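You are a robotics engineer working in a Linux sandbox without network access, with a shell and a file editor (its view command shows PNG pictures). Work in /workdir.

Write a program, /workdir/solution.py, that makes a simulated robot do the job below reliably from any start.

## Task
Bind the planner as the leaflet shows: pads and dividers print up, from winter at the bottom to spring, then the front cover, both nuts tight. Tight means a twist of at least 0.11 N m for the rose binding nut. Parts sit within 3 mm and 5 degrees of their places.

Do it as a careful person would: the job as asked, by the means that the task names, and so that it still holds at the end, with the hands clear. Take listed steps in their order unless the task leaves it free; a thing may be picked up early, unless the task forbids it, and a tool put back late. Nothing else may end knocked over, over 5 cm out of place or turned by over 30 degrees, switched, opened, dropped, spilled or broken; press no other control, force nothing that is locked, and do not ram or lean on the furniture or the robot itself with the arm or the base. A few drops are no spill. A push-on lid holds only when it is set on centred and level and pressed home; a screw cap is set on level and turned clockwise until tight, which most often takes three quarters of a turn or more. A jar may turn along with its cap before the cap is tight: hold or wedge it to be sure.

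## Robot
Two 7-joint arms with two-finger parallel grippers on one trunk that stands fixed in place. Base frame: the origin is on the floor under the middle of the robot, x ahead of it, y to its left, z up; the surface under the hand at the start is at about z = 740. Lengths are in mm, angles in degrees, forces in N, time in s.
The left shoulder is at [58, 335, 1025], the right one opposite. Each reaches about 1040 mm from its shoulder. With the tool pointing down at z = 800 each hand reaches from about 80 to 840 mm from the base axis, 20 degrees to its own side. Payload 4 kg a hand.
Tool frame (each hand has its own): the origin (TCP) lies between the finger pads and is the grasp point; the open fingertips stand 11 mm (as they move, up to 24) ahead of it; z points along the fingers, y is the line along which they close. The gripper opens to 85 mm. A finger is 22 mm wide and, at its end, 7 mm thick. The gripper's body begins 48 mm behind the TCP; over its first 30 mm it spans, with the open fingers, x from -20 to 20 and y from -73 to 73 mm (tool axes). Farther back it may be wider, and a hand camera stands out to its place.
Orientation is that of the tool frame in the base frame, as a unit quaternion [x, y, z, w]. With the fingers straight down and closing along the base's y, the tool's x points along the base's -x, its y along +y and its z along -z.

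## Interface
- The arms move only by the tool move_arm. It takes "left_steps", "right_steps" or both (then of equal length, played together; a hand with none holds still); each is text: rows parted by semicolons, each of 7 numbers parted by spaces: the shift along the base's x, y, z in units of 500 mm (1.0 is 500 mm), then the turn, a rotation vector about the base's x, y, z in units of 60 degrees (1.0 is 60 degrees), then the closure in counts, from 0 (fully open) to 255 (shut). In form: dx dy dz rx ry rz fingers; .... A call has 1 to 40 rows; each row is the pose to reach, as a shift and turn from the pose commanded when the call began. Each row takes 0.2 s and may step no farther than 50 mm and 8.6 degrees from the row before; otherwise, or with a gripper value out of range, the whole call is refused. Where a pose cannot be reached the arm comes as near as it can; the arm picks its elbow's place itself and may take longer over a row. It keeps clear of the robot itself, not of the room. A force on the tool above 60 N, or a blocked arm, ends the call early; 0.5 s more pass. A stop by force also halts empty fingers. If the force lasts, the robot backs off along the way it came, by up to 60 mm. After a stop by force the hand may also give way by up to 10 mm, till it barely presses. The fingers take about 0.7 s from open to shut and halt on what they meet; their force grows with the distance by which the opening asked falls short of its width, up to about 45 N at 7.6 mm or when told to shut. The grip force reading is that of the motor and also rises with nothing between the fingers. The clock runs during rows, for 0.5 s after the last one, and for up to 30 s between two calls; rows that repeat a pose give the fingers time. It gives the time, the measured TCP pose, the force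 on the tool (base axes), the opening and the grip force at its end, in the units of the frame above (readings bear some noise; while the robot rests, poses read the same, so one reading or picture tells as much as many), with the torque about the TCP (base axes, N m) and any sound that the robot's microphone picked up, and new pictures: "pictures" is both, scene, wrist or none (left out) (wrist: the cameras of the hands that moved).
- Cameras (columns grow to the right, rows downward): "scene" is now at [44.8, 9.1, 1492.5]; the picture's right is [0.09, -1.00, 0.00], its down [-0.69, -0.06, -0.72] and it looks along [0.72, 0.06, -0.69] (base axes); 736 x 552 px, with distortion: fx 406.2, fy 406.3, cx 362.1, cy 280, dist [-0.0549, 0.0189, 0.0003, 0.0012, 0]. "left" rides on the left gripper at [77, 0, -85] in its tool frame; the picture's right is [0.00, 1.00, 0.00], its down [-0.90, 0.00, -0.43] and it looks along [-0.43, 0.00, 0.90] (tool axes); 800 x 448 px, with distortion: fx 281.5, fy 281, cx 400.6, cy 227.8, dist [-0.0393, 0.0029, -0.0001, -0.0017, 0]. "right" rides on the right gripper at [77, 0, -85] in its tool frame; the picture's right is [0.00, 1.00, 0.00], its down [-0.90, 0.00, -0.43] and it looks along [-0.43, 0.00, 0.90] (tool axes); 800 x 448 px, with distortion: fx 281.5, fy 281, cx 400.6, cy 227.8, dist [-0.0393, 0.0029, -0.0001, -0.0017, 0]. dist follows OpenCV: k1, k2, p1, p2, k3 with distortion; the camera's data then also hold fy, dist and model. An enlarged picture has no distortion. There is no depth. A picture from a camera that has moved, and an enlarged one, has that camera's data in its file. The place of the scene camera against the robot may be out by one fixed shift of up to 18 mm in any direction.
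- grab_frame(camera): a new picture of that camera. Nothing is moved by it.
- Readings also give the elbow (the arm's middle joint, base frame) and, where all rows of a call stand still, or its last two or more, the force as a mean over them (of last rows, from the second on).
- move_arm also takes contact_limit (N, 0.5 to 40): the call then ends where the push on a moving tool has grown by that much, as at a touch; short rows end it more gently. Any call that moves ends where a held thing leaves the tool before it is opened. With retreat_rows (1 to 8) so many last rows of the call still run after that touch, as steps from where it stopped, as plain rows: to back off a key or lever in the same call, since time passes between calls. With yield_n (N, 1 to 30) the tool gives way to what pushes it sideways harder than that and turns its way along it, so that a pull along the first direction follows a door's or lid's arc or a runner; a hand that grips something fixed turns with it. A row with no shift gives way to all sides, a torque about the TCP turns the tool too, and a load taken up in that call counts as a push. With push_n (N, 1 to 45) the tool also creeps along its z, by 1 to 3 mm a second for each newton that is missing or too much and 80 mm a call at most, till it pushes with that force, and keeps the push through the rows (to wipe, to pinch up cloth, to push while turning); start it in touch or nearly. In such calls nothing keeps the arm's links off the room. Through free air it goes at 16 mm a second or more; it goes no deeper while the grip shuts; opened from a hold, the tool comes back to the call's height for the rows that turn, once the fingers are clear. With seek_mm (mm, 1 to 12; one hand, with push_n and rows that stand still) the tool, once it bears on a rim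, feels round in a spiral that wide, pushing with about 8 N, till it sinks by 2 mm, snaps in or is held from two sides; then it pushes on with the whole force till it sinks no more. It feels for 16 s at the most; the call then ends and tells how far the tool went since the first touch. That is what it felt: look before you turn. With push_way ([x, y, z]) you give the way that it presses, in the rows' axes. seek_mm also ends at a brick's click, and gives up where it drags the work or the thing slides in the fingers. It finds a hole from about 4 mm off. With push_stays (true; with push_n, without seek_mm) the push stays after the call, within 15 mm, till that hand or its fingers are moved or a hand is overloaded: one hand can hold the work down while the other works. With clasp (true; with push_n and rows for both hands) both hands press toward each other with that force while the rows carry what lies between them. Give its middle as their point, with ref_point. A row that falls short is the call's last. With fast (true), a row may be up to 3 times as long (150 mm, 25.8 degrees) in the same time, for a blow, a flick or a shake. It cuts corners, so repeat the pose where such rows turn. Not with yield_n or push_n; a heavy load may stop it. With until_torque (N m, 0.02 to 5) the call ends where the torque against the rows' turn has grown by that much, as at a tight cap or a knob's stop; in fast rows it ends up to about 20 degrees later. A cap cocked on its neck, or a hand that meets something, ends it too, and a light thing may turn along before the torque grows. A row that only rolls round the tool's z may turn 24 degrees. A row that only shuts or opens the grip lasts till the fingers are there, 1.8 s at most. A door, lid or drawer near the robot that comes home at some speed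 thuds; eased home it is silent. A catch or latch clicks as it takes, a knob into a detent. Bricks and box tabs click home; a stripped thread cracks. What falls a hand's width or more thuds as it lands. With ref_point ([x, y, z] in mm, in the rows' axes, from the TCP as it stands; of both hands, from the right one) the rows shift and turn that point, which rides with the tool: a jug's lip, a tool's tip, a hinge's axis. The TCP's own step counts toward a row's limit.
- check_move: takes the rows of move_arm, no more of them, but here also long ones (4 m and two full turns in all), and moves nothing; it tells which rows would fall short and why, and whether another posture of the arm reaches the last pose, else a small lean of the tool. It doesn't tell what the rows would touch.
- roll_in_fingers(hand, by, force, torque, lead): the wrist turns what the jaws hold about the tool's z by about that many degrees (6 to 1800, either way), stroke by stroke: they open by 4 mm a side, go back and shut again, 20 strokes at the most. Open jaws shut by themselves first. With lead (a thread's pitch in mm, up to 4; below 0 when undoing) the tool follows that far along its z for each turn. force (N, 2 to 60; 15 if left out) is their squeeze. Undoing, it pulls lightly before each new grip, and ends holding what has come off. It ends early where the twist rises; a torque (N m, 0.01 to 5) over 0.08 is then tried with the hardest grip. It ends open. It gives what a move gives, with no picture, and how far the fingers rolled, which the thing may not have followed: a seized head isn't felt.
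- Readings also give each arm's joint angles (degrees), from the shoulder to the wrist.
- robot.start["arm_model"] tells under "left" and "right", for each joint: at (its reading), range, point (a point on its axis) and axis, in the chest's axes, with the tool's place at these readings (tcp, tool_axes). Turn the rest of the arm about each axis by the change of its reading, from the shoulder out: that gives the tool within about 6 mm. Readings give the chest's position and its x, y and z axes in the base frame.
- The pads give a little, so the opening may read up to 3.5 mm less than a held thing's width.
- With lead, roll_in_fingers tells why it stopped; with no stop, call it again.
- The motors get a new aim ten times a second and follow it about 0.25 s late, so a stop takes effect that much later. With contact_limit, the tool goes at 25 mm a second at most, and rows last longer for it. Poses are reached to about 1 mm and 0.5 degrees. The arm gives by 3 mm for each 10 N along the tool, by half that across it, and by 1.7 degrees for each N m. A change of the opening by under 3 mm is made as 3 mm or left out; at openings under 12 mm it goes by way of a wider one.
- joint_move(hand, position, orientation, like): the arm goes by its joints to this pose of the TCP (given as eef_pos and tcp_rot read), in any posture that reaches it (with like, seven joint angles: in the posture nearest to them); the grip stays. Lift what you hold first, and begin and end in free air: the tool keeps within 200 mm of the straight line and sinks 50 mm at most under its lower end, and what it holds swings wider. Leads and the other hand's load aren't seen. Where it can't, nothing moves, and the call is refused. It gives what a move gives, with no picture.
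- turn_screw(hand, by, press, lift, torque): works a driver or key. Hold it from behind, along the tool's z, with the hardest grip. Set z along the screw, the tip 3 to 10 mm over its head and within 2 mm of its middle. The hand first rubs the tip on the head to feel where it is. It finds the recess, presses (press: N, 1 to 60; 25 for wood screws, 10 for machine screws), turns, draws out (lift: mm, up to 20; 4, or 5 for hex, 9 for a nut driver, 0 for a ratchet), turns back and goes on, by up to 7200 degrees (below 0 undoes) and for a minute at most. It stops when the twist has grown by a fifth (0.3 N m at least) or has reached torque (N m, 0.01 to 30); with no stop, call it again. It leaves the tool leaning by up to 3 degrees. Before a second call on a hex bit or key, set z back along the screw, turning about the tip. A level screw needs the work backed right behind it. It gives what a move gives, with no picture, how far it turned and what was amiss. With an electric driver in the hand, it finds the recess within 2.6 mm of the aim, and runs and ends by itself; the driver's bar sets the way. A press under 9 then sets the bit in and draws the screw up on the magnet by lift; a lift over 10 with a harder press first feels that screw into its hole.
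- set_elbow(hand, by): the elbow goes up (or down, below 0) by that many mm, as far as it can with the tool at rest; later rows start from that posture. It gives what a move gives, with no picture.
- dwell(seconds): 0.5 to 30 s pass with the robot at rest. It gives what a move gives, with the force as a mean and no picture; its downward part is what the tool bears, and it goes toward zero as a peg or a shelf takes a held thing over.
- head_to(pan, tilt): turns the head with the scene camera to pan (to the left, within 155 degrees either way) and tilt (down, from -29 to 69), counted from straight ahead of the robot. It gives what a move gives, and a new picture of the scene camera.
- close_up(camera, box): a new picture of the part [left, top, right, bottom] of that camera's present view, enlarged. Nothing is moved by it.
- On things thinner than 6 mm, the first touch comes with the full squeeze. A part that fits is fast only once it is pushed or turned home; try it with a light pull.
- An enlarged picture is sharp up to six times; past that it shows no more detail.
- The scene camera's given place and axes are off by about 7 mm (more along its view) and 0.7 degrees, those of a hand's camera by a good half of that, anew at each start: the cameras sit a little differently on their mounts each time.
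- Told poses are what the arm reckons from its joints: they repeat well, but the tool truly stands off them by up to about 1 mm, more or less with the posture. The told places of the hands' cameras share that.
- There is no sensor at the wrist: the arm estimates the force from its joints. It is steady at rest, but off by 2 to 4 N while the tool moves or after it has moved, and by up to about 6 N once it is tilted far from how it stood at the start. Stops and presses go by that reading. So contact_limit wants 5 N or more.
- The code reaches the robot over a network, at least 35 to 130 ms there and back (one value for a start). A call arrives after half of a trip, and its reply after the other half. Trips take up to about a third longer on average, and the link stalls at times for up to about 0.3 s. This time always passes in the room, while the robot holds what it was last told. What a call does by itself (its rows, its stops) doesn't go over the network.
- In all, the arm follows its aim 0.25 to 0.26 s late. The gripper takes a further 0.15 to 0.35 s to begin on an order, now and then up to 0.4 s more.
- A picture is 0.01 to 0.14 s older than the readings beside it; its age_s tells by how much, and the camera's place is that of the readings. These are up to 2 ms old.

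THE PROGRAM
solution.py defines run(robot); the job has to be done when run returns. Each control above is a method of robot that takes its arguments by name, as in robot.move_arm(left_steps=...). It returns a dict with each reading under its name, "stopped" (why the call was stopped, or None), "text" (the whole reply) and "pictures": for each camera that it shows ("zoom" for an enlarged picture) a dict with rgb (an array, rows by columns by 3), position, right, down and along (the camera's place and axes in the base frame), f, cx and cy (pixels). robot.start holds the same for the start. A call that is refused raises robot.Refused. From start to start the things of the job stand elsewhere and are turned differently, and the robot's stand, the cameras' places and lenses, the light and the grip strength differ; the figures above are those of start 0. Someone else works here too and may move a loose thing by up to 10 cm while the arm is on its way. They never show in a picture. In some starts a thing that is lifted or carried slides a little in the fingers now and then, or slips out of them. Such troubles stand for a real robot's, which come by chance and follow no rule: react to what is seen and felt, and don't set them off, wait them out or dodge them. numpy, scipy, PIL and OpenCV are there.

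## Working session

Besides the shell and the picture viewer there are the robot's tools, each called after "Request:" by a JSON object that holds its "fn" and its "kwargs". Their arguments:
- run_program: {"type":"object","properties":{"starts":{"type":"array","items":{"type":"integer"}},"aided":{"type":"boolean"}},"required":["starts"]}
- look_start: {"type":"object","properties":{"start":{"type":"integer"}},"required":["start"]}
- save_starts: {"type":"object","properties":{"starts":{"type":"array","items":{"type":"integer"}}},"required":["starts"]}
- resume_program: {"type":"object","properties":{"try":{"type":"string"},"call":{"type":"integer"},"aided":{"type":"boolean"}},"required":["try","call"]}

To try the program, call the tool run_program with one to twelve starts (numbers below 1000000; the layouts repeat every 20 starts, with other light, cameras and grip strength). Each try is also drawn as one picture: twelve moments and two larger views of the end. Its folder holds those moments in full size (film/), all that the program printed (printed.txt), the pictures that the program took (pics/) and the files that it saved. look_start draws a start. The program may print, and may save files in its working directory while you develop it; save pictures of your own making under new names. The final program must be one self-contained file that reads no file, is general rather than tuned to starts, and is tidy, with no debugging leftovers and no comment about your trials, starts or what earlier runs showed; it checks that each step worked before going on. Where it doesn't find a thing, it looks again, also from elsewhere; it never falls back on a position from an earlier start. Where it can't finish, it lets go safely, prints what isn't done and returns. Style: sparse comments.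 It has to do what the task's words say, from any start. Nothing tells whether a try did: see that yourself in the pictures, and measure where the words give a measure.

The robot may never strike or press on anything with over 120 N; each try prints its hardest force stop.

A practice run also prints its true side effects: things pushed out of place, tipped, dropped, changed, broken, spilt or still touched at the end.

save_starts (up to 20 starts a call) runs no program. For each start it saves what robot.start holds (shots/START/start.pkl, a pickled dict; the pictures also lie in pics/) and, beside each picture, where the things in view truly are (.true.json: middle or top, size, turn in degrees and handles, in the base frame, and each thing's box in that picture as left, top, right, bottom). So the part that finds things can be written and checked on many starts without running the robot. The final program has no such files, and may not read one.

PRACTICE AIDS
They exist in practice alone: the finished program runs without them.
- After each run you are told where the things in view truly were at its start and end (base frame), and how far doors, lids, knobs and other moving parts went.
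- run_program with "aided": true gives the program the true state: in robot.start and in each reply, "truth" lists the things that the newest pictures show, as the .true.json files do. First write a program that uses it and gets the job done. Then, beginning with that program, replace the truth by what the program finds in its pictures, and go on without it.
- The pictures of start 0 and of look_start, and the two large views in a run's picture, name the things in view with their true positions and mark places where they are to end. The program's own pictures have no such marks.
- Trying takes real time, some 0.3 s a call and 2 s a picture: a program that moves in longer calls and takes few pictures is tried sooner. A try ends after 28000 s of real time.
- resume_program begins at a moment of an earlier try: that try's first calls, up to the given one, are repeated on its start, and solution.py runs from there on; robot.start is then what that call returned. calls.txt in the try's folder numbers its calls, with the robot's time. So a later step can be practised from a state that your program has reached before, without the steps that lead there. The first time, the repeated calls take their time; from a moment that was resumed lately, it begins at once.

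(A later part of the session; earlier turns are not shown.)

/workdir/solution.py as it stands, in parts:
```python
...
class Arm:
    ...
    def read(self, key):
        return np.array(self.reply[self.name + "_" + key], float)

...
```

Request:
{"fn": "run_program", "kwargs": {"starts": [74,75,76,77,78,80,81,84,87,89,91,99], "aided": false}}

```text
start 74: the program ran to its end; ended at 1505 s after 688 calls; force stops 0; side effects: none; picture: runs/049_start74/film.png
truly, at the start (base frame, mm): blue page pad middle [706.0, -198.0, 800.0], turned -34.0 degrees; blue tab divider middle [680.0, 398.0, 807.0], turned 169.0 degrees; orange page pad middle [751.0, -132.0, 800.0], turned -34.0 degrees; orange tab divider middle [657.0, 280.0, 807.0], turned 169.0 degrees; yellow page pad middle [683.0, -231.0, 800.0], turned -34.0 degrees; yellow tab divider middle [688.0, 437.0, 807.0], turned 169.0 degrees; green page pad middle [728.0, -165.0, 800.0], turned -34.0 degrees; green tab divider middle [664.0, 319.0, 807.0], turned 169.0 degrees; planner front cover middle [672.0, 358.0, 804.0], turned 169.0 degrees; rose binding nut middle [640.0, 144.0, 746.0], turned -101.0 degrees; rose binding nut middle [614.0, 71.0, 746.0], turned -127.0 degrees; pad rack middle [717.0, -181.0, 771.0], turned -124.0 degrees
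truly, at the end (base frame, mm): blue page pad middle [764.0, 70.0, 780.0], turned -90.0 degrees; blue tab divider middle [758.0, 70.0, 784.0], turned -90.0 degrees; orange page pad middle [765.0, 70.0, 787.0], turned -90.0 degrees; orange tab divider middle [759.0, 70.0, 791.0], turned -90.0 degrees; yellow page pad middle [765.0, 70.0, 794.0], turned -91.0 degrees; yellow tab divider middle [759.0, 70.0, 798.0], turned -91.0 degrees; green page pad middle [764.0, 70.0, 801.0], turned -90.0 degrees; green tab divider middle [758.0, 70.0, 805.0], turned -90.0 degrees; planner front cover middle [765.0, 70.0, 807.0], turned -90.0 degrees; rose binding nut middle [806.0, 110.0, 815.0], turned -103.0 degrees; rose binding nut middle [806.0, 30.0, 815.0], turned -133.0 degrees; tab rack middle [672.0, 359.0, 771.0], turned -101.0 degrees; pad rack middle [717.0, -181.0, 771.0], turned -124.0 degrees; planner back cover middle [765.0, 70.0, 796.0], turned -90.0 degrees
Trying again: the right hand did not arrive (stopped in row 3 (right hand): the held thing left the tool; the commanded pose is now the measured one)
Trying again: the left hand did not arrive (stopped in row 7 (left hand): the held thing left the tool; the commanded pose is now the measured one)
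The planner is bound.

start 75: the program ran to its end; ended at 1127 s after 498 calls; force stops 0; side effects: none; picture: runs/049_start75/film.png
truly, at the start (base frame, mm): blue page pad middle [673.0, -293.0, 800.0], turned -21.0 degrees; blue tab divider middle [697.0, 361.0, 807.0], turned -157.0 degrees; orange page pad middle [702.0, -218.0, 800.0], turned -21.0 degrees; orange tab divider middle [744.0, 251.0, 807.0], turned -157.0 degrees; yellow page pad middle [659.0, -330.0, 800.0], turned -21.0 degrees; yellow tab divider middle [681.0, 398.0, 807.0], turned -157.0 degrees; green page pad middle [688.0, -256.0, 800.0], turned -21.0 degrees; green tab divider middle [728.0, 288.0, 807.0], turned -157.0 degrees; planner front cover middle [712.0, 324.0, 804.0], turned -157.0 degrees; rose binding nut middle [642.0, 92.0, 746.0], turned -69.0 degrees; rose binding nut middle [584.0, 42.0, 746.0], turned -72.0 degrees; planner back cover middle [765.0, 20.0, 796.0], turned -90.0 degrees; pad rack middle [681.0, -274.0, 771.0], turned -111.0 degrees
truly, at the end (base frame, mm): blue page pad middle [765.0, 20.0, 780.0], turned -91.0 degrees; blue tab divider middle [758.0, 21.0, 784.0], turned -91.0 degrees; orange page pad middle [765.0, 21.0, 787.0], turned -91.0 degrees; orange tab divider middle [758.0, 20.0, 791.0], turned -91.0 degrees; yellow page pad middle [764.0, 20.0, 794.0], turned -91.0 degrees; yellow tab divider middle [759.0, 21.0, 798.0], turned -91.0 degrees; green page pad middle [764.0, 20.0, 801.0], turned -91.0 degrees; green tab divider middle [757.0, 20.0, 805.0], turned -91.0 degrees; planner front cover middle [765.0, 20.0, 807.0], turned -91.0 degrees; rose binding nut middle [806.0, 60.0, 815.0], turned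 -72.0 degrees; rose binding nut middle [806.0, -20.0, 815.0], turned -81.0 degrees; pad rack middle [681.0, -274.0, 771.0], turned -111.0 degrees; tab rack middle [712.0, 325.0, 771.0], turned -67.0 degrees; planner back cover middle [765.0, 20.0, 796.0], turned -90.0 degrees; teal earbud case middle [605.0, 610.0, 752.0], turned -20.0 degrees; orange battery case middle [700.0, 620.0, 750.0], turned -10.0 degrees
The planner is bound.

start 76: the program ran to its end; ended at 1134 s after 488 calls; force stops 0; side effects: none; picture: runs/049_start76/film.png
truly, at the start (base frame, mm): blue page pad middle [744.0, -366.0, 800.0], turned -27.0 degrees; blue tab divider middle [730.0, 253.0, 807.0], turned 153.0 degrees; orange page pad middle [780.0, -294.0, 800.0], turned -27.0 degrees; orange tab divider middle [675.0, 146.0, 807.0], turned 153.0 degrees; yellow page pad middle [726.0, -402.0, 800.0], turned -27.0 degrees; yellow tab divider middle [748.0, 288.0, 807.0], turned 153.0 degrees; green page pad middle [762.0, -330.0, 800.0], turned -27.0 degrees; green tab divider middle [693.0, 182.0, 807.0], turned 153.0 degrees; planner front cover middle [712.0, 217.0, 804.0], turned 153.0 degrees; rose binding nut middle [658.0, -64.0, 746.0], turned -10.0 degrees; rose binding nut middle [622.0, -18.0, 746.0], turned 96.0 degrees; pad rack middle [753.0, -348.0, 771.0], turned -117.0 degrees
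truly, at the end (base frame, mm): blue page pad middle [764.0, -80.0, 780.0], turned -90.0 degrees; blue tab divider middle [757.0, -80.0, 784.0], turned -90.0 degrees; orange page pad middle [764.0, -80.0, 787.0], turned -90.0 degrees; orange tab divider middle [757.0, -80.0, 791.0], turned -90.0 degrees; yellow page pad middle [764.0, -79.0, 794.0], turned -90.0 degrees; yellow tab divider middle [758.0, -80.0, 798.0], turned -90.0 degrees; green page pad middle [765.0, -80.0, 801.0], turned -90.0 degrees; green tab divider middle [758.0, -79.0, 805.0], turned -90.0 degrees; planner front cover middle [765.0, -80.0, 807.0], turned -90.0 degrees; rose binding nut middle [806.0, -120.0, 815.0], turned 0.0 degrees; rose binding nut middle [806.0, -40.0, 815.0], turned 118.0 degrees; tab rack middle [712.0, 217.0, 771.0], turned -117.0 degrees; pad rack middle [753.0, -348.0, 771.0], turned -117.0 degrees; teal earbud case middle [605.0, 510.0, 752.0], turned -20.0 degrees; planner back cover middle [765.0, -80.0, 796.0], turned -90.0 degrees; orange battery case middle [700.0, 520.0, 750.0], turned -10.0 degrees
The planner is bound.

start 77: the program ran to its end; ended at 1171 s after 514 calls; force stops 0; side effects: none; picture: runs/049_start77/film.png
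truly, at the start (base frame, mm): blue page pad middle [704.0, -269.0, 800.0], turned -21.0 degrees; blue tab divider middle [753.0, 387.0, 807.0], turned 178.0 degrees; orange page pad middle [732.0, -194.0, 800.0], turned -21.0 degrees; orange tab divider middle [749.0, 267.0, 807.0], turned 178.0 degrees; yellow page pad middle [690.0, -306.0, 800.0], turned -21.0 degrees; yellow tab divider middle [754.0, 427.0, 807.0], turned 178.0 degrees; green page pad middle [718.0, -231.0, 800.0], turned -21.0 degrees; green tab divider middle [750.0, 307.0, 807.0], turned 178.0 degrees; planner front cover middle [752.0, 347.0, 804.0], turned 178.0 degrees; rose binding nut middle [671.0, 70.0, 746.0], turned -118.0 degrees; rose binding nut middle [598.0, -9.0, 746.0], turned -29.0 degrees; pad rack middle [711.0, -250.0, 771.0], turned -111.0 degrees; planner back cover middle [765.0, 20.0, 796.0], turned -90.0 degrees
truly, at the end (base frame, mm): blue page pad middle [765.0, 19.0, 780.0], turned -90.0 degrees; blue tab divider middle [757.0, 19.0, 784.0], turned -90.0 degrees; orange page pad middle [764.0, 19.0, 787.0], turned -90.0 degrees; orange tab divider middle [758.0, 20.0, 791.0], turned -90.0 degrees; yellow page pad middle [764.0, 19.0, 794.0], turned -90.0 degrees; yellow tab divider middle [758.0, 20.0, 798.0], turned -90.0 degrees; green page pad middle [764.0, 19.0, 801.0], turned -90.0 degrees; green tab divider middle [757.0, 19.0, 805.0], turned -90.0 degrees; planner front cover middle [764.0, 20.0, 807.0], turned -90.0 degrees; rose binding nut middle [806.0, 59.0, 815.0], turned -140.0 degrees; rose binding nut middle [806.0, -21.0, 815.0], turned -64.0 degrees; pad rack middle [711.0, -250.0, 771.0], turned -110.0 degrees; tab rack middle [751.0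, 344.0, 771.0], turned -91.0 degrees; planner back cover middle [765.0, 19.0, 796.0], turned -90.0 degrees; teal earbud case middle [605.0, 610.0, 752.0], turned -20.0 degrees; orange battery case middle [700.0, 620.0, 750.0], turned -10.0 degrees
Trying again: the left hand did not arrive (stopped in row 3 (left hand): the held thing left the tool; the commanded pose is now the measured one)
Trying again: the left hand did not arrive (stopped in row 3 (left hand): the held thing left the tool; the commanded pose is now the measured one)
The planner is bound.

start 78: the program ran to its end; ended at 1226 s after 557 calls; force stops 0; side effects: none; picture: runs/049_start78/film.png
truly, at the start (base frame, mm): blue page pad middle [728.0, -247.0, 800.0], turned 25.0 degrees; blue tab divider middle [679.0, 326.0, 807.0], turned -156.0 degrees; orange page pad middle [695.0, -174.0, 800.0], turned 25.0 degrees; orange tab divider middle [729.0, 217.0, 807.0], turned -156.0 degrees; yellow page pad middle [745.0, -283.0, 800.0], turned 25.0 degrees; yellow tab divider middle [663.0, 363.0, 807.0], turned -156.0 degrees; green page pad middle [712.0, -210.0, 800.0], turned 25.0 degrees; green tab divider middle [712.0, 253.0, 807.0], turned -156.0 degrees; planner front cover middle [696.0, 290.0, 804.0], turned -156.0 degrees; rose binding nut middle [622.0, 83.0, 746.0], turned -158.0 degrees; rose binding nut middle [598.0, -10.0, 746.0], turned -68.0 degrees; pad rack middle [720.0, -229.0, 771.0], turned -65.0 degrees; planner back cover middle [765.0, 20.0, 796.0], turned -90.0 degrees; tab rack middle [696.0, 290.0, 771.0], turned -66.0 degrees
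truly, at the end (base frame, mm): blue page pad middle [764.0, 19.0, 780.0], turned -90.0 degrees; blue tab divider middle [757.0, 20.0, 784.0], turned -90.0 degrees; orange page pad middle [764.0, 20.0, 787.0], turned -90.0 degrees; orange tab divider middle [758.0, 20.0, 791.0], turned -90.0 degrees; yellow page pad middle [765.0, 20.0, 794.0], turned -90.0 degrees; yellow tab divider middle [758.0, 20.0, 798.0], turned -90.0 degrees; green page pad middle [764.0, 20.0, 801.0], turned -90.0 degrees; green tab divider middle [757.0, 20.0, 805.0], turned -90.0 degrees; planner front cover middle [764.0, 20.0, 807.0], turned -90.0 degrees; rose binding nut middle [806.0, 60.0, 815.0], turned -143.0 degrees; rose binding nut middle [806.0, -20.0, 815.0], turned -138.0 degrees; tab rack middle [694.0, 294.0, 771.0], turned -66.0 degrees; pad rack middle [720.0, -227.0, 771.0], turned -65.0 degrees; planner back cover middle [765.0, 20.0, 796.0], turned -90.0 degrees; teal earbud case middle [605.0, 610.0, 752.0], turned -20.0 degrees; orange battery case middle [700.0, 620.0, 750.0], turned -10.0 degrees
Trying again: the left hand did not arrive (stopped in row 3 (left hand): the held thing left the tool; the commanded pose is now the measured one)
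Trying again: the right hand did not arrive (stopped in row 4 (right hand): the held thing left the tool; the commanded pose is now the measured one)
Trying again: the right hand did not arrive (stopped in row 1 (right hand): the held thing left the tool; the commanded pose is now the measured one)
The planner is bound.

start 80: the program ran to its end; ended at 1157 s after 501 calls; force stops 0; side effects: none; picture: runs/049_start80/film.png
truly, at the start (base frame, mm): blue page pad middle [720.0, -262.0, 800.0], turned -6.0 degrees; blue tab divider middle [695.0, 410.0, 807.0], turned -159.0 degrees; orange page pad middle [729.0, -182.0, 800.0], turned -6.0 degrees; orange tab divider middle [738.0, 298.0, 807.0], turned -159.0 degrees; yellow page pad middle [716.0, -302.0, 800.0], turned -6.0 degrees; yellow tab divider middle [680.0, 448.0, 807.0], turned -159.0 degrees; green page pad middle [724.0, -222.0, 800.0], turned -6.0 degrees; green tab divider middle [724.0, 336.0, 807.0], turned -159.0 degrees; planner front cover middle [709.0, 373.0, 804.0], turned -159.0 degrees; rose binding nut middle [586.0, 88.0, 746.0], turned -82.0 degrees; rose binding nut middle [653.0, -94.0, 746.0], turned -6.0 degrees; planner back cover middle [765.0, 70.0, 796.0], turned -90.0 degrees; pad rack middle [722.0, -242.0, 771.0], turned -96.0 degrees; tab rack middle [709.0, 373.0, 771.0], turned -69.0 degrees
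truly, at the end (base frame, mm): blue page pad middle [764.0, 69.0, 780.0], turned -90.0 degrees; blue tab divider middle [757.0, 70.0, 784.0], turned -90.0 degrees; orange page pad middle [764.0, 69.0, 787.0], turned -90.0 degrees; orange tab divider middle [759.0, 70.0, 791.0], turned -90.0 degrees; yellow page pad middle [764.0, 70.0, 794.0], turned -90.0 degrees; yellow tab divider middle [758.0, 70.0, 798.0], turned -90.0 degrees; green page pad middle [764.0, 70.0, 801.0], turned -90.0 degrees; green tab divider middle [758.0, 71.0, 805.0], turned -90.0 degrees; planner front cover middle [765.0, 71.0, 807.0], turned -90.0 degrees; rose binding nut middle [806.0, 110.0, 815.0], turned -68.0 degrees; rose binding nut middle [806.0, 30.0, 815.0], turned 15.0 degrees; pad rack middle [722.0, -242.0, 771.0], turned -96.0 degrees; tab rack middle [709.0, 373.0, 771.0], turned -69.0 degrees; planner back cover middle [765.0, 70.0, 796.0], turned -90.0 degrees; planner leaflet middle [977.0, 169.0, 873.0], turned -98.0 degrees
The planner is bound.

start 81: the program ran to its end; ended at 1142 s after 496 calls; force stops 0; side effects: none; picture: runs/049_start81/film.png
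truly, at the start (base frame, mm): blue page pad middle [712.0, -247.0, 800.0], turned 35.0 degrees; blue tab divider middle [656.0, 305.0, 807.0], turned 163.0 degrees; orange page pad middle [666.0, -181.0, 800.0], turned 35.0 degrees; orange tab divider middle [621.0, 190.0, 807.0], turned 163.0 degrees; yellow page pad middle [735.0, -279.0, 800.0], turned 35.0 degrees; yellow tab divider middle [667.0, 343.0, 807.0], turned 163.0 degrees; green page pad middle [689.0, -214.0, 800.0], turned 35.0 degrees; green tab divider middle [633.0, 228.0, 807.0], turned 163.0 degrees; planner front cover middle [644.0, 267.0, 804.0], turned 163.0 degrees; rose binding nut middle [615.0, 41.0, 746.0], turned -91.0 degrees; rose binding nut middle [642.0, -12.0, 746.0], turned -120.0 degrees; teal earbud case middle [605.0, 610.0, 752.0], turned -20.0 degrees; pink travel mouse middle [620.0, 695.0, 755.0], turned -4.0 degrees; orange battery case middle [700.0, 620.0, 750.0], turned -10.0 degrees; grey action camera middle [732.0, 704.0, 761.0], turned 5.0 degrees
truly, at the end (base frame, mm): blue page pad middle [765.0, 20.0, 780.0], turned -90.0 degrees; blue tab divider middle [758.0, 20.0, 784.0], turned -90.0 degrees; orange page pad middle [765.0, 20.0, 787.0], turned -90.0 degrees; orange tab divider middle [759.0, 20.0, 791.0], turned -90.0 degrees; yellow page pad middle [765.0, 20.0, 794.0], turned -90.0 degrees; yellow tab divider middle [758.0, 20.0, 798.0], turned -90.0 degrees; green page pad middle [765.0, 20.0, 801.0], turned -90.0 degrees; green tab divider middle [757.0, 20.0, 805.0], turned -90.0 degrees; planner front cover middle [765.0, 19.0, 807.0], turned -90.0 degrees; rose binding nut middle [806.0, 59.0, 815.0], turned -76.0 degrees; rose binding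 nut middle [806.0, -21.0, 815.0], turned -116.0 degrees; tab rack middle [644.0, 267.0, 771.0], turned -107.0 degrees; pad rack middle [701.0, -230.0, 771.0], turned -55.0 degrees; planner back cover middle [765.0, 20.0, 796.0], turned -90.0 degrees; teal earbud case middle [605.0, 610.0, 752.0], turned -20.0 degrees; orange battery case middle [700.0, 620.0, 750.0], turned -10.0 degrees
The planner is bound.

start 84: the program ran to its end; ended at 1178 s after 516 calls; force stops 0; side effects: none; picture: runs/049_start84/film.png
truly, at the start (base frame, mm): blue page pad middle [751.0, -236.0, 800.0], turned -1.0 degrees; blue tab divider middle [662.0, 300.0, 807.0], turned -169.0 degrees; orange page pad middle [753.0, -156.0, 800.0], turned -1.0 degrees; orange tab divider middle [685.0, 182.0, 807.0], turned -169.0 degrees; yellow page pad middle [751.0, -276.0, 800.0], turned -1.0 degrees; yellow tab divider middle [654.0, 339.0, 807.0], turned -169.0 degrees; green page pad middle [752.0, -196.0, 800.0], turned -1.0 degrees; green tab divider middle [677.0, 221.0, 807.0], turned -169.0 degrees; planner front cover middle [670.0, 260.0, 804.0], turned -169.0 degrees; rose binding nut middle [561.0, 70.0, 746.0], turned -97.0 degrees; rose binding nut middle [567.0, -71.0, 746.0], turned -143.0 degrees; tab rack middle [670.0, 260.0, 771.0], turned -79.0 degrees; planner back cover middle [765.0, 20.0, 796.0], turned -90.0 degrees; pad rack middle [752.0, -216.0, 771.0], turned -91.0 degrees
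truly, at the end (base frame, mm): blue page pad middle [765.0, 20.0, 780.0], turned -91.0 degrees; blue tab divider middle [758.0, 20.0, 784.0], turned -91.0 degrees; orange page pad middle [765.0, 20.0, 787.0], turned -91.0 degrees; orange tab divider middle [759.0, 21.0, 791.0], turned -91.0 degrees; yellow page pad middle [765.0, 20.0, 794.0], turned -91.0 degrees; yellow tab divider middle [758.0, 21.0, 798.0], turned -91.0 degrees; green page pad middle [765.0, 20.0, 801.0], turned -91.0 degrees; green tab divider middle [758.0, 20.0, 805.0], turned -91.0 degrees; planner front cover middle [765.0, 20.0, 807.0], turned -91.0 degrees; rose binding nut middle [806.0, 60.0, 815.0], turned -87.0 degrees; rose binding nut middle [806.0, -20.0, 815.0], turned -143.0 degrees; tab rack middle [670.0, 261.0, 771.0], turned -79.0 degrees; pad rack middle [752.0, -215.0, 771.0], turned -91.0 degrees; planner back cover middle [765.0, 20.0, 796.0], turned -90.0 degrees; teal earbud case middle [605.0, 610.0, 752.0], turned -20.0 degrees; orange battery case middle [700.0, 620.0, 750.0], turned -10.0 degrees
Trying again: the fingers did not close on the nut
The planner is bound.

start 87: the program ran to its end; ended at 1561 s after 674 calls; force stops 0; side effects: none; picture: runs/049_start87/film.png
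truly, at the start (base frame, mm): blue page pad middle [741.0, -350.0, 800.0], turned 7.0 degrees; blue tab divider middle [678.0, 248.0, 807.0], turned -180.0 degrees; orange page pad middle [732.0, -271.0, 800.0], turned 7.0 degrees; orange tab divider middle [678.0, 128.0, 807.0], turned -180.0 degrees; yellow page pad middle [746.0, -390.0, 800.0], turned 7.0 degrees; yellow tab divider middle [678.0, 288.0, 807.0], turned -180.0 degrees; green page pad middle [736.0, -311.0, 800.0], turned 7.0 degrees; green tab divider middle [678.0, 168.0, 807.0], turned -180.0 degrees; planner front cover middle [678.0, 208.0, 804.0], turned -180.0 degrees; rose binding nut middle [641.0, 67.0, 746.0], turned -98.0 degrees; rose binding nut middle [733.0, -157.0, 746.0], turned 179.0 degrees; pad rack middle [739.0, -330.0, 771.0], turned -83.0 degrees
truly, at the end (base frame, mm): blue page pad middle [814.0, -30.0, 780.0], turned -90.0 degrees; blue tab divider middle [807.0, -29.0, 784.0], turned -90.0 degrees; orange page pad middle [814.0, -30.0, 787.0], turned -90.0 degrees; orange tab divider middle [807.0, -29.0, 791.0], turned -90.0 degrees; yellow page pad middle [814.0, -29.0, 794.0], turned -90.0 degrees; yellow tab divider middle [808.0, -30.0, 798.0], turned -90.0 degrees; green page pad middle [815.0, -30.0, 801.0], turned -90.0 degrees; green tab divider middle [808.0, -30.0, 805.0], turned -90.0 degrees; planner front cover middle [815.0, -29.0, 807.0], turned -90.0 degrees; rose binding nut middle [856.0, 10.0, 815.0], turned -128.0 degrees; rose binding nut middle [856.0, -70.0, 815.0], turned 166.0 degrees; tab rack middle [678.0, 208.0, 771.0], turned -90.0 degrees; pad rack middle [739.0, -330.0, 771.0], turned -83.0 degrees; teal earbud case middle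 [655.0, 560.0, 752.0], turned -20.0 degrees; planner back cover middle [815.0, -30.0, 796.0], turned -90.0 degrees; orange battery case middle [750.0, 570.0, 750.0], turned -10.0 degrees
Trying again: the right hand did not arrive (stopped in row 6 (right hand): the held thing left the tool; the commanded pose is now the measured one)
The planner is bound.

start 89: the program ran to its end; ended at 1159 s after 495 calls; force stops 0; side effects: none; picture: runs/049_start89/film.png
truly, at the start (base frame, mm): blue page pad middle [691.0, -202.0, 800.0], turned 1.0 degrees; blue tab divider middle [714.0, 414.0, 807.0], turned 153.0 degrees; orange page pad middle [690.0, -122.0, 800.0], turned 1.0 degrees; orange tab divider middle [659.0, 308.0, 807.0], turned 153.0 degrees; yellow page pad middle [692.0, -242.0, 800.0], turned 1.0 degrees; yellow tab divider middle [732.0, 450.0, 807.0], turned 153.0 degrees; green page pad middle [690.0, -162.0, 800.0], turned 1.0 degrees; green tab divider middle [677.0, 343.0, 807.0], turned 153.0 degrees; planner front cover middle [696.0, 379.0, 804.0], turned 153.0 degrees; rose binding nut middle [622.0, 117.0, 746.0], turned -119.0 degrees; rose binding nut middle [617.0, 13.0, 746.0], turned 133.0 degrees; pad rack middle [691.0, -182.0, 771.0], turned -89.0 degrees
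truly, at the end (base frame, mm): blue page pad middle [764.0, 70.0, 780.0], turned -90.0 degrees; blue tab divider middle [757.0, 70.0, 784.0], turned -90.0 degrees; orange page pad middle [764.0, 70.0, 787.0], turned -90.0 degrees; orange tab divider middle [758.0, 70.0, 791.0], turned -90.0 degrees; yellow page pad middle [764.0, 70.0, 794.0], turned -90.0 degrees; yellow tab divider middle [758.0, 70.0, 798.0], turned -91.0 degrees; green page pad middle [765.0, 70.0, 801.0], turned -91.0 degrees; green tab divider middle [758.0, 71.0, 805.0], turned -91.0 degrees; planner front cover middle [765.0, 70.0, 807.0], turned -90.0 degrees; rose binding nut middle [806.0, 110.0, 815.0], turned -171.0 degrees; rose binding nut middle [806.0, 30.0, 815.0], turned 125.0 degrees; pad rack middle [691.0, -182.0, 771.0], turned -89.0 degrees; tab rack middle [696.0, 379.0, 771.0], turned -117.0 degrees; planner back cover middle [765.0, 70.0, 796.0], turned -90.0 degrees; planner leaflet middle [956.0, 83.0, 873.0], turned -91.0 degrees
The planner is bound.

start 91: the program ran to its end; ended at 1346 s after 549 calls; force stops 0; side effects: none; picture: runs/049_start91/film.png
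truly, at the start (base frame, mm): blue page pad middle [699.0, -307.0, 800.0], turned 0.0 degrees; blue tab divider middle [688.0, 277.0, 807.0], turned -152.0 degrees; orange page pad middle [699.0, -227.0, 800.0], turned 0.0 degrees; orange tab divider middle [745.0, 171.0, 807.0], turned -152.0 degrees; yellow page pad middle [699.0, -347.0, 800.0], turned 0.0 degrees; yellow tab divider middle [670.0, 312.0, 807.0], turned -152.0 degrees; green page pad middle [699.0, -267.0, 800.0], turned 0.0 degrees; green tab divider middle [726.0, 206.0, 807.0], turned -152.0 degrees; planner front cover middle [707.0, 241.0, 804.0], turned -152.0 degrees; rose binding nut middle [699.0, 66.0, 746.0], turned -8.0 degrees; rose binding nut middle [675.0, -93.0, 746.0], turned -44.0 degrees; teal earbud case middle [655.0, 560.0, 752.0], turned -20.0 degrees; pink travel mouse middle [670.0, 645.0, 755.0], turned -4.0 degrees; orange battery case middle [750.0, 570.0, 750.0], turned -10.0 degrees; pad rack middle [699.0, -287.0, 771.0], turned -90.0 degrees; grey action camera middle [782.0, 654.0, 761.0], turned 5.0 degrees
truly, at the end (base frame, mm): blue page pad middle [814.0, -30.0, 780.0], turned -90.0 degrees; blue tab divider middle [807.0, -30.0, 784.0], turned -90.0 degrees; orange page pad middle [814.0, -30.0, 787.0], turned -90.0 degrees; orange tab divider middle [807.0, -30.0, 791.0], turned -90.0 degrees; yellow page pad middle [814.0, -30.0, 794.0], turned -90.0 degrees; yellow tab divider middle [809.0, -30.0, 798.0], turned -90.0 degrees; green page pad middle [814.0, -30.0, 801.0], turned -90.0 degrees; green tab divider middle [807.0, -30.0, 805.0], turned -90.0 degrees; planner front cover middle [815.0, -30.0, 807.0], turned -90.0 degrees; rose binding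 nut middle [856.0, 9.0, 815.0], turned -41.0 degrees; rose binding nut middle [856.0, -71.0, 815.0], turned -81.0 degrees; pad rack middle [699.0, -287.0, 771.0], turned -90.0 degrees; tab rack middle [707.0, 242.0, 771.0], turned -62.0 degrees; teal earbud case middle [655.0, 560.0, 752.0], turned -20.0 degrees; planner back cover middle [815.0, -30.0, 796.0], turned -90.0 degrees; orange battery case middle [750.0, 570.0, 750.0], turned -10.0 degrees
The planner is bound.

start 99: the program ran to its end; ended at 1267 s after 527 calls; force stops 0; side effects: none; picture: runs/049_start99/film.png
truly, at the start (base frame, mm): blue page pad middle [727.0, -187.0, 800.0], turned 13.0 degrees; blue tab divider middle [745.0, 412.0, 807.0], turned 168.0 degrees; orange page pad middle [708.0, -109.0, 800.0], turned 13.0 degrees; orange tab divider middle [719.0, 295.0, 807.0], turned 168.0 degrees; yellow page pad middle [736.0, -225.0, 800.0], turned 13.0 degrees; yellow tab divider middle [753.0, 451.0, 807.0], turned 168.0 degrees; green page pad middle [718.0, -148.0, 800.0], turned 13.0 degrees; green tab divider middle [728.0, 334.0, 807.0], turned 168.0 degrees; planner front cover middle [736.0, 373.0, 804.0], turned 168.0 degrees; rose binding nut middle [733.0, 142.0, 746.0], turned -15.0 degrees; rose binding nut middle [622.0, 10.0, 746.0], turned 121.0 degrees; teal earbud case middle [655.0, 660.0, 752.0], turned -20.0 degrees; pink travel mouse middle [670.0, 745.0, 755.0], turned -4.0 degrees; orange battery case middle [750.0, 670.0, 750.0], turned -10.0 degrees
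truly, at the end (base frame, mm): blue page pad middle [815.0, 70.0, 780.0], turned -90.0 degrees; blue tab divider middle [807.0, 70.0, 784.0], turned -90.0 degrees; orange page pad middle [814.0, 70.0, 787.0], turned -90.0 degrees; orange tab divider middle [809.0, 70.0, 791.0], turned -90.0 degrees; yellow page pad middle [814.0, 70.0, 794.0], turned -90.0 degrees; yellow tab divider middle [808.0, 70.0, 798.0], turned -90.0 degrees; green page pad middle [815.0, 70.0, 801.0], turned -90.0 degrees; green tab divider middle [807.0, 70.0, 805.0], turned -90.0 degrees; planner front cover middle [815.0, 70.0, 807.0], turned -90.0 degrees; rose binding nut middle [856.0, 110.0, 815.0], turned -31.0 degrees; rose binding nut middle [856.0, 30.0, 815.0], turned 13.0 degrees; tab rack middle [736.0, 373.0, 771.0], turned -102.0 degrees; pad rack middle [722.0, -167.0, 771.0], turned -77.0 degrees; planner back cover middle [815.0, 70.0, 796.0], turned -90.0 degrees
The planner is bound.
```

```bash
cd /workdir && cmp solution.py dev/sol_v13.py && echo same && wc -l solution.py && python -c "import ast;ast.parse(open('solution.py').read())" && grep -nE "open\(|pickle|imwrite|truth|np\.load|np\.save" solution.py; ls -d runs/049_*; ls runs/049_start74
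```

```text
same
1826 solution.py
runs/049_start74
runs/049_start75
runs/049_start76
runs/049_start77
runs/049_start78
runs/049_start80
runs/049_start81
runs/049_start84
runs/049_start87
runs/049_start89
runs/049_start91
runs/049_start99
calls.txt
film
film.png
pics
printed.txt
solution.py
```

View /workdir/runs/049_start74/film.png

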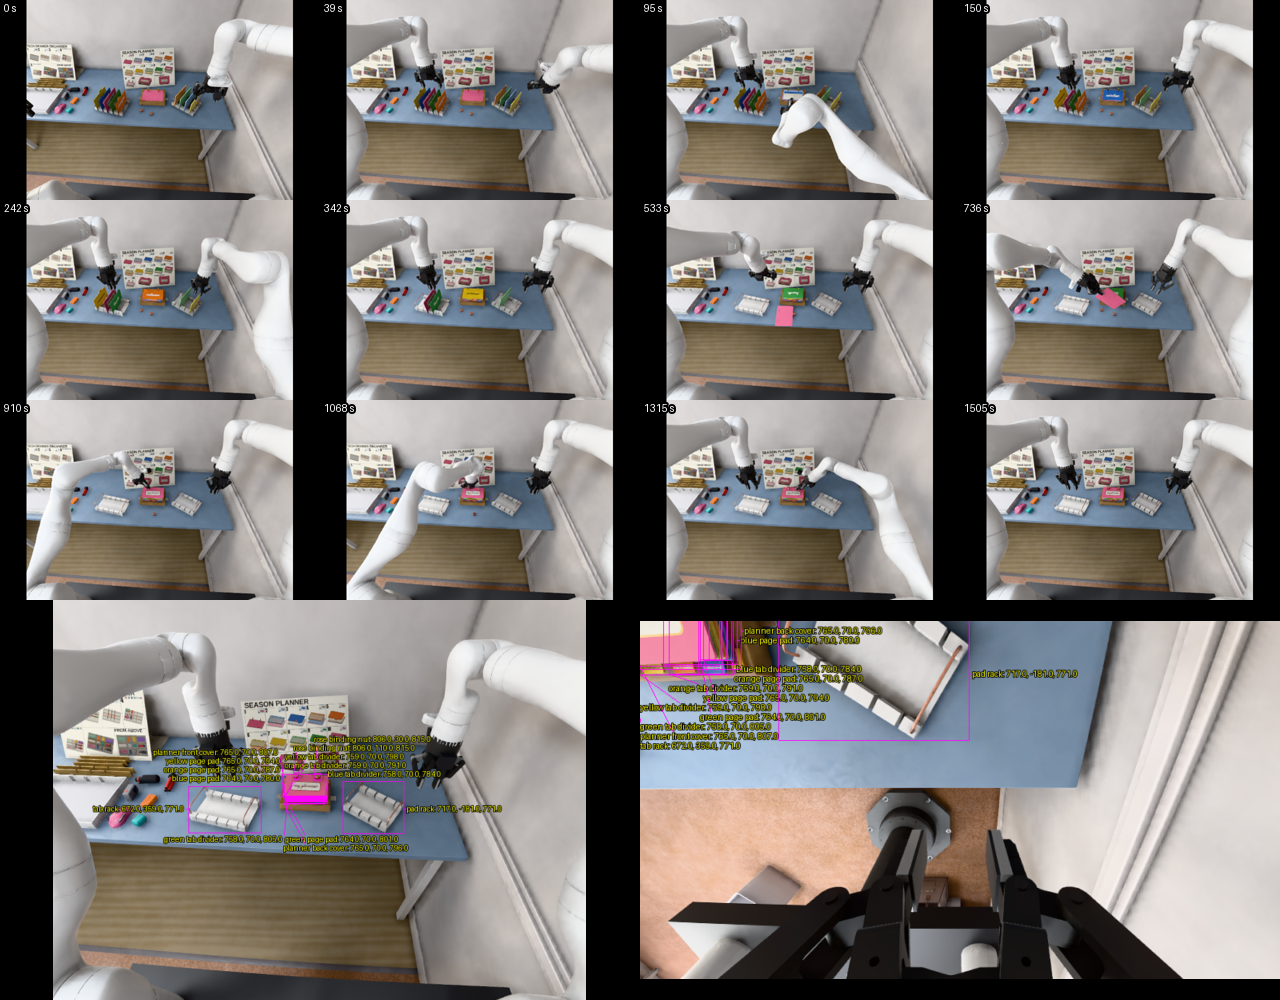

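```bash
cd /workdir && for d in runs/049_*; do cmp -s solution.py $d/solution.py && s=same || s=DIFFERENT; echo "== $d $s"; tail -n 6 $d/printed.txt; done; grep -n "#" solution.py | head -60
```

```text
== runs/049_start74 same
Trying again: the right hand did not arrive (stopped in row 3 (right hand): the held thing left the tool; the commanded pose is now the measured one)
Trying again: the left hand did not arrive (stopped in row 7 (left hand): the held thing left the tool; the commanded pose is now the measured one)
The planner is bound.
== runs/049_start75 same
The planner is bound.
== runs/049_start76 same
The planner is bound.
== runs/049_start77 same
Trying again: the left hand did not arrive (stopped in row 3 (left hand): the held thing left the tool; the commanded pose is now the measured one)
Trying again: the left hand did not arrive (stopped in row 3 (left hand): the held thing left the tool; the commanded pose is now the measured one)
The planner is bound.
== runs/049_start78 same
Trying again: the left hand did not arrive (stopped in row 3 (left hand): the held thing left the tool; the commanded pose is now the measured one)
Trying again: the right hand did not arrive (stopped in row 4 (right hand): the held thing left the tool; the commanded pose is now the measured one)
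Trying again: the right hand did not arrive (stopped in row 1 (right hand): the held thing left the tool; the commanded pose is now the measured one)
The planner is bound.
== runs/049_start80 same
The planner is bound.
== runs/049_start81 same
The planner is bound.
== runs/049_start84 same
Trying again: the fingers did not close on the nut
The planner is bound.
== runs/049_start87 same
Trying again: the right hand did not arrive (stopped in row 6 (right hand): the held thing left the tool; the commanded pose is now the measured one)
The planner is bound.
== runs/049_start89 same
The planner is bound.
== runs/049_start91 same
The planner is bound.
== runs/049_start99 same
The planner is bound.
14:# Sizes in mm, heights in the base frame.
28:# Colour: hue, its full and its last tolerance, least and full chroma.
36:# The hand, in tool axes.
52:# ---------------------------------------------------------------- geometry
148:# ---------------------------------------------------------------- pictures
578:# ---------------------------------------------------------------- arms
847:# The closing fingers turn the sheet by `swing` about `pivot`.
851:# ---------------------------------------------------------------- the job
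880:        # The second nut squeezes the stack and so eases the first, which is therefore tightened once more.
964:    # ------------------------------------------------------------ finding things
1040:    # ------------------------------------------------------------ sheets
1211:    # ------------------------------------------------------------ a sheet that has slipped from the fingers
1223:                # A load on a tab can lever the top sheet off the posts, so that one is seen to first.
1270:                # In the rack's shade this pad has the colour of the table.
1277:            # A divider short of the posts makes the pad under it look like a divider that is on them.
1416:        # Hands that point at each other meet further left, which keeps the right elbow off the wall.
1522:    # ------------------------------------------------------------ nuts
```

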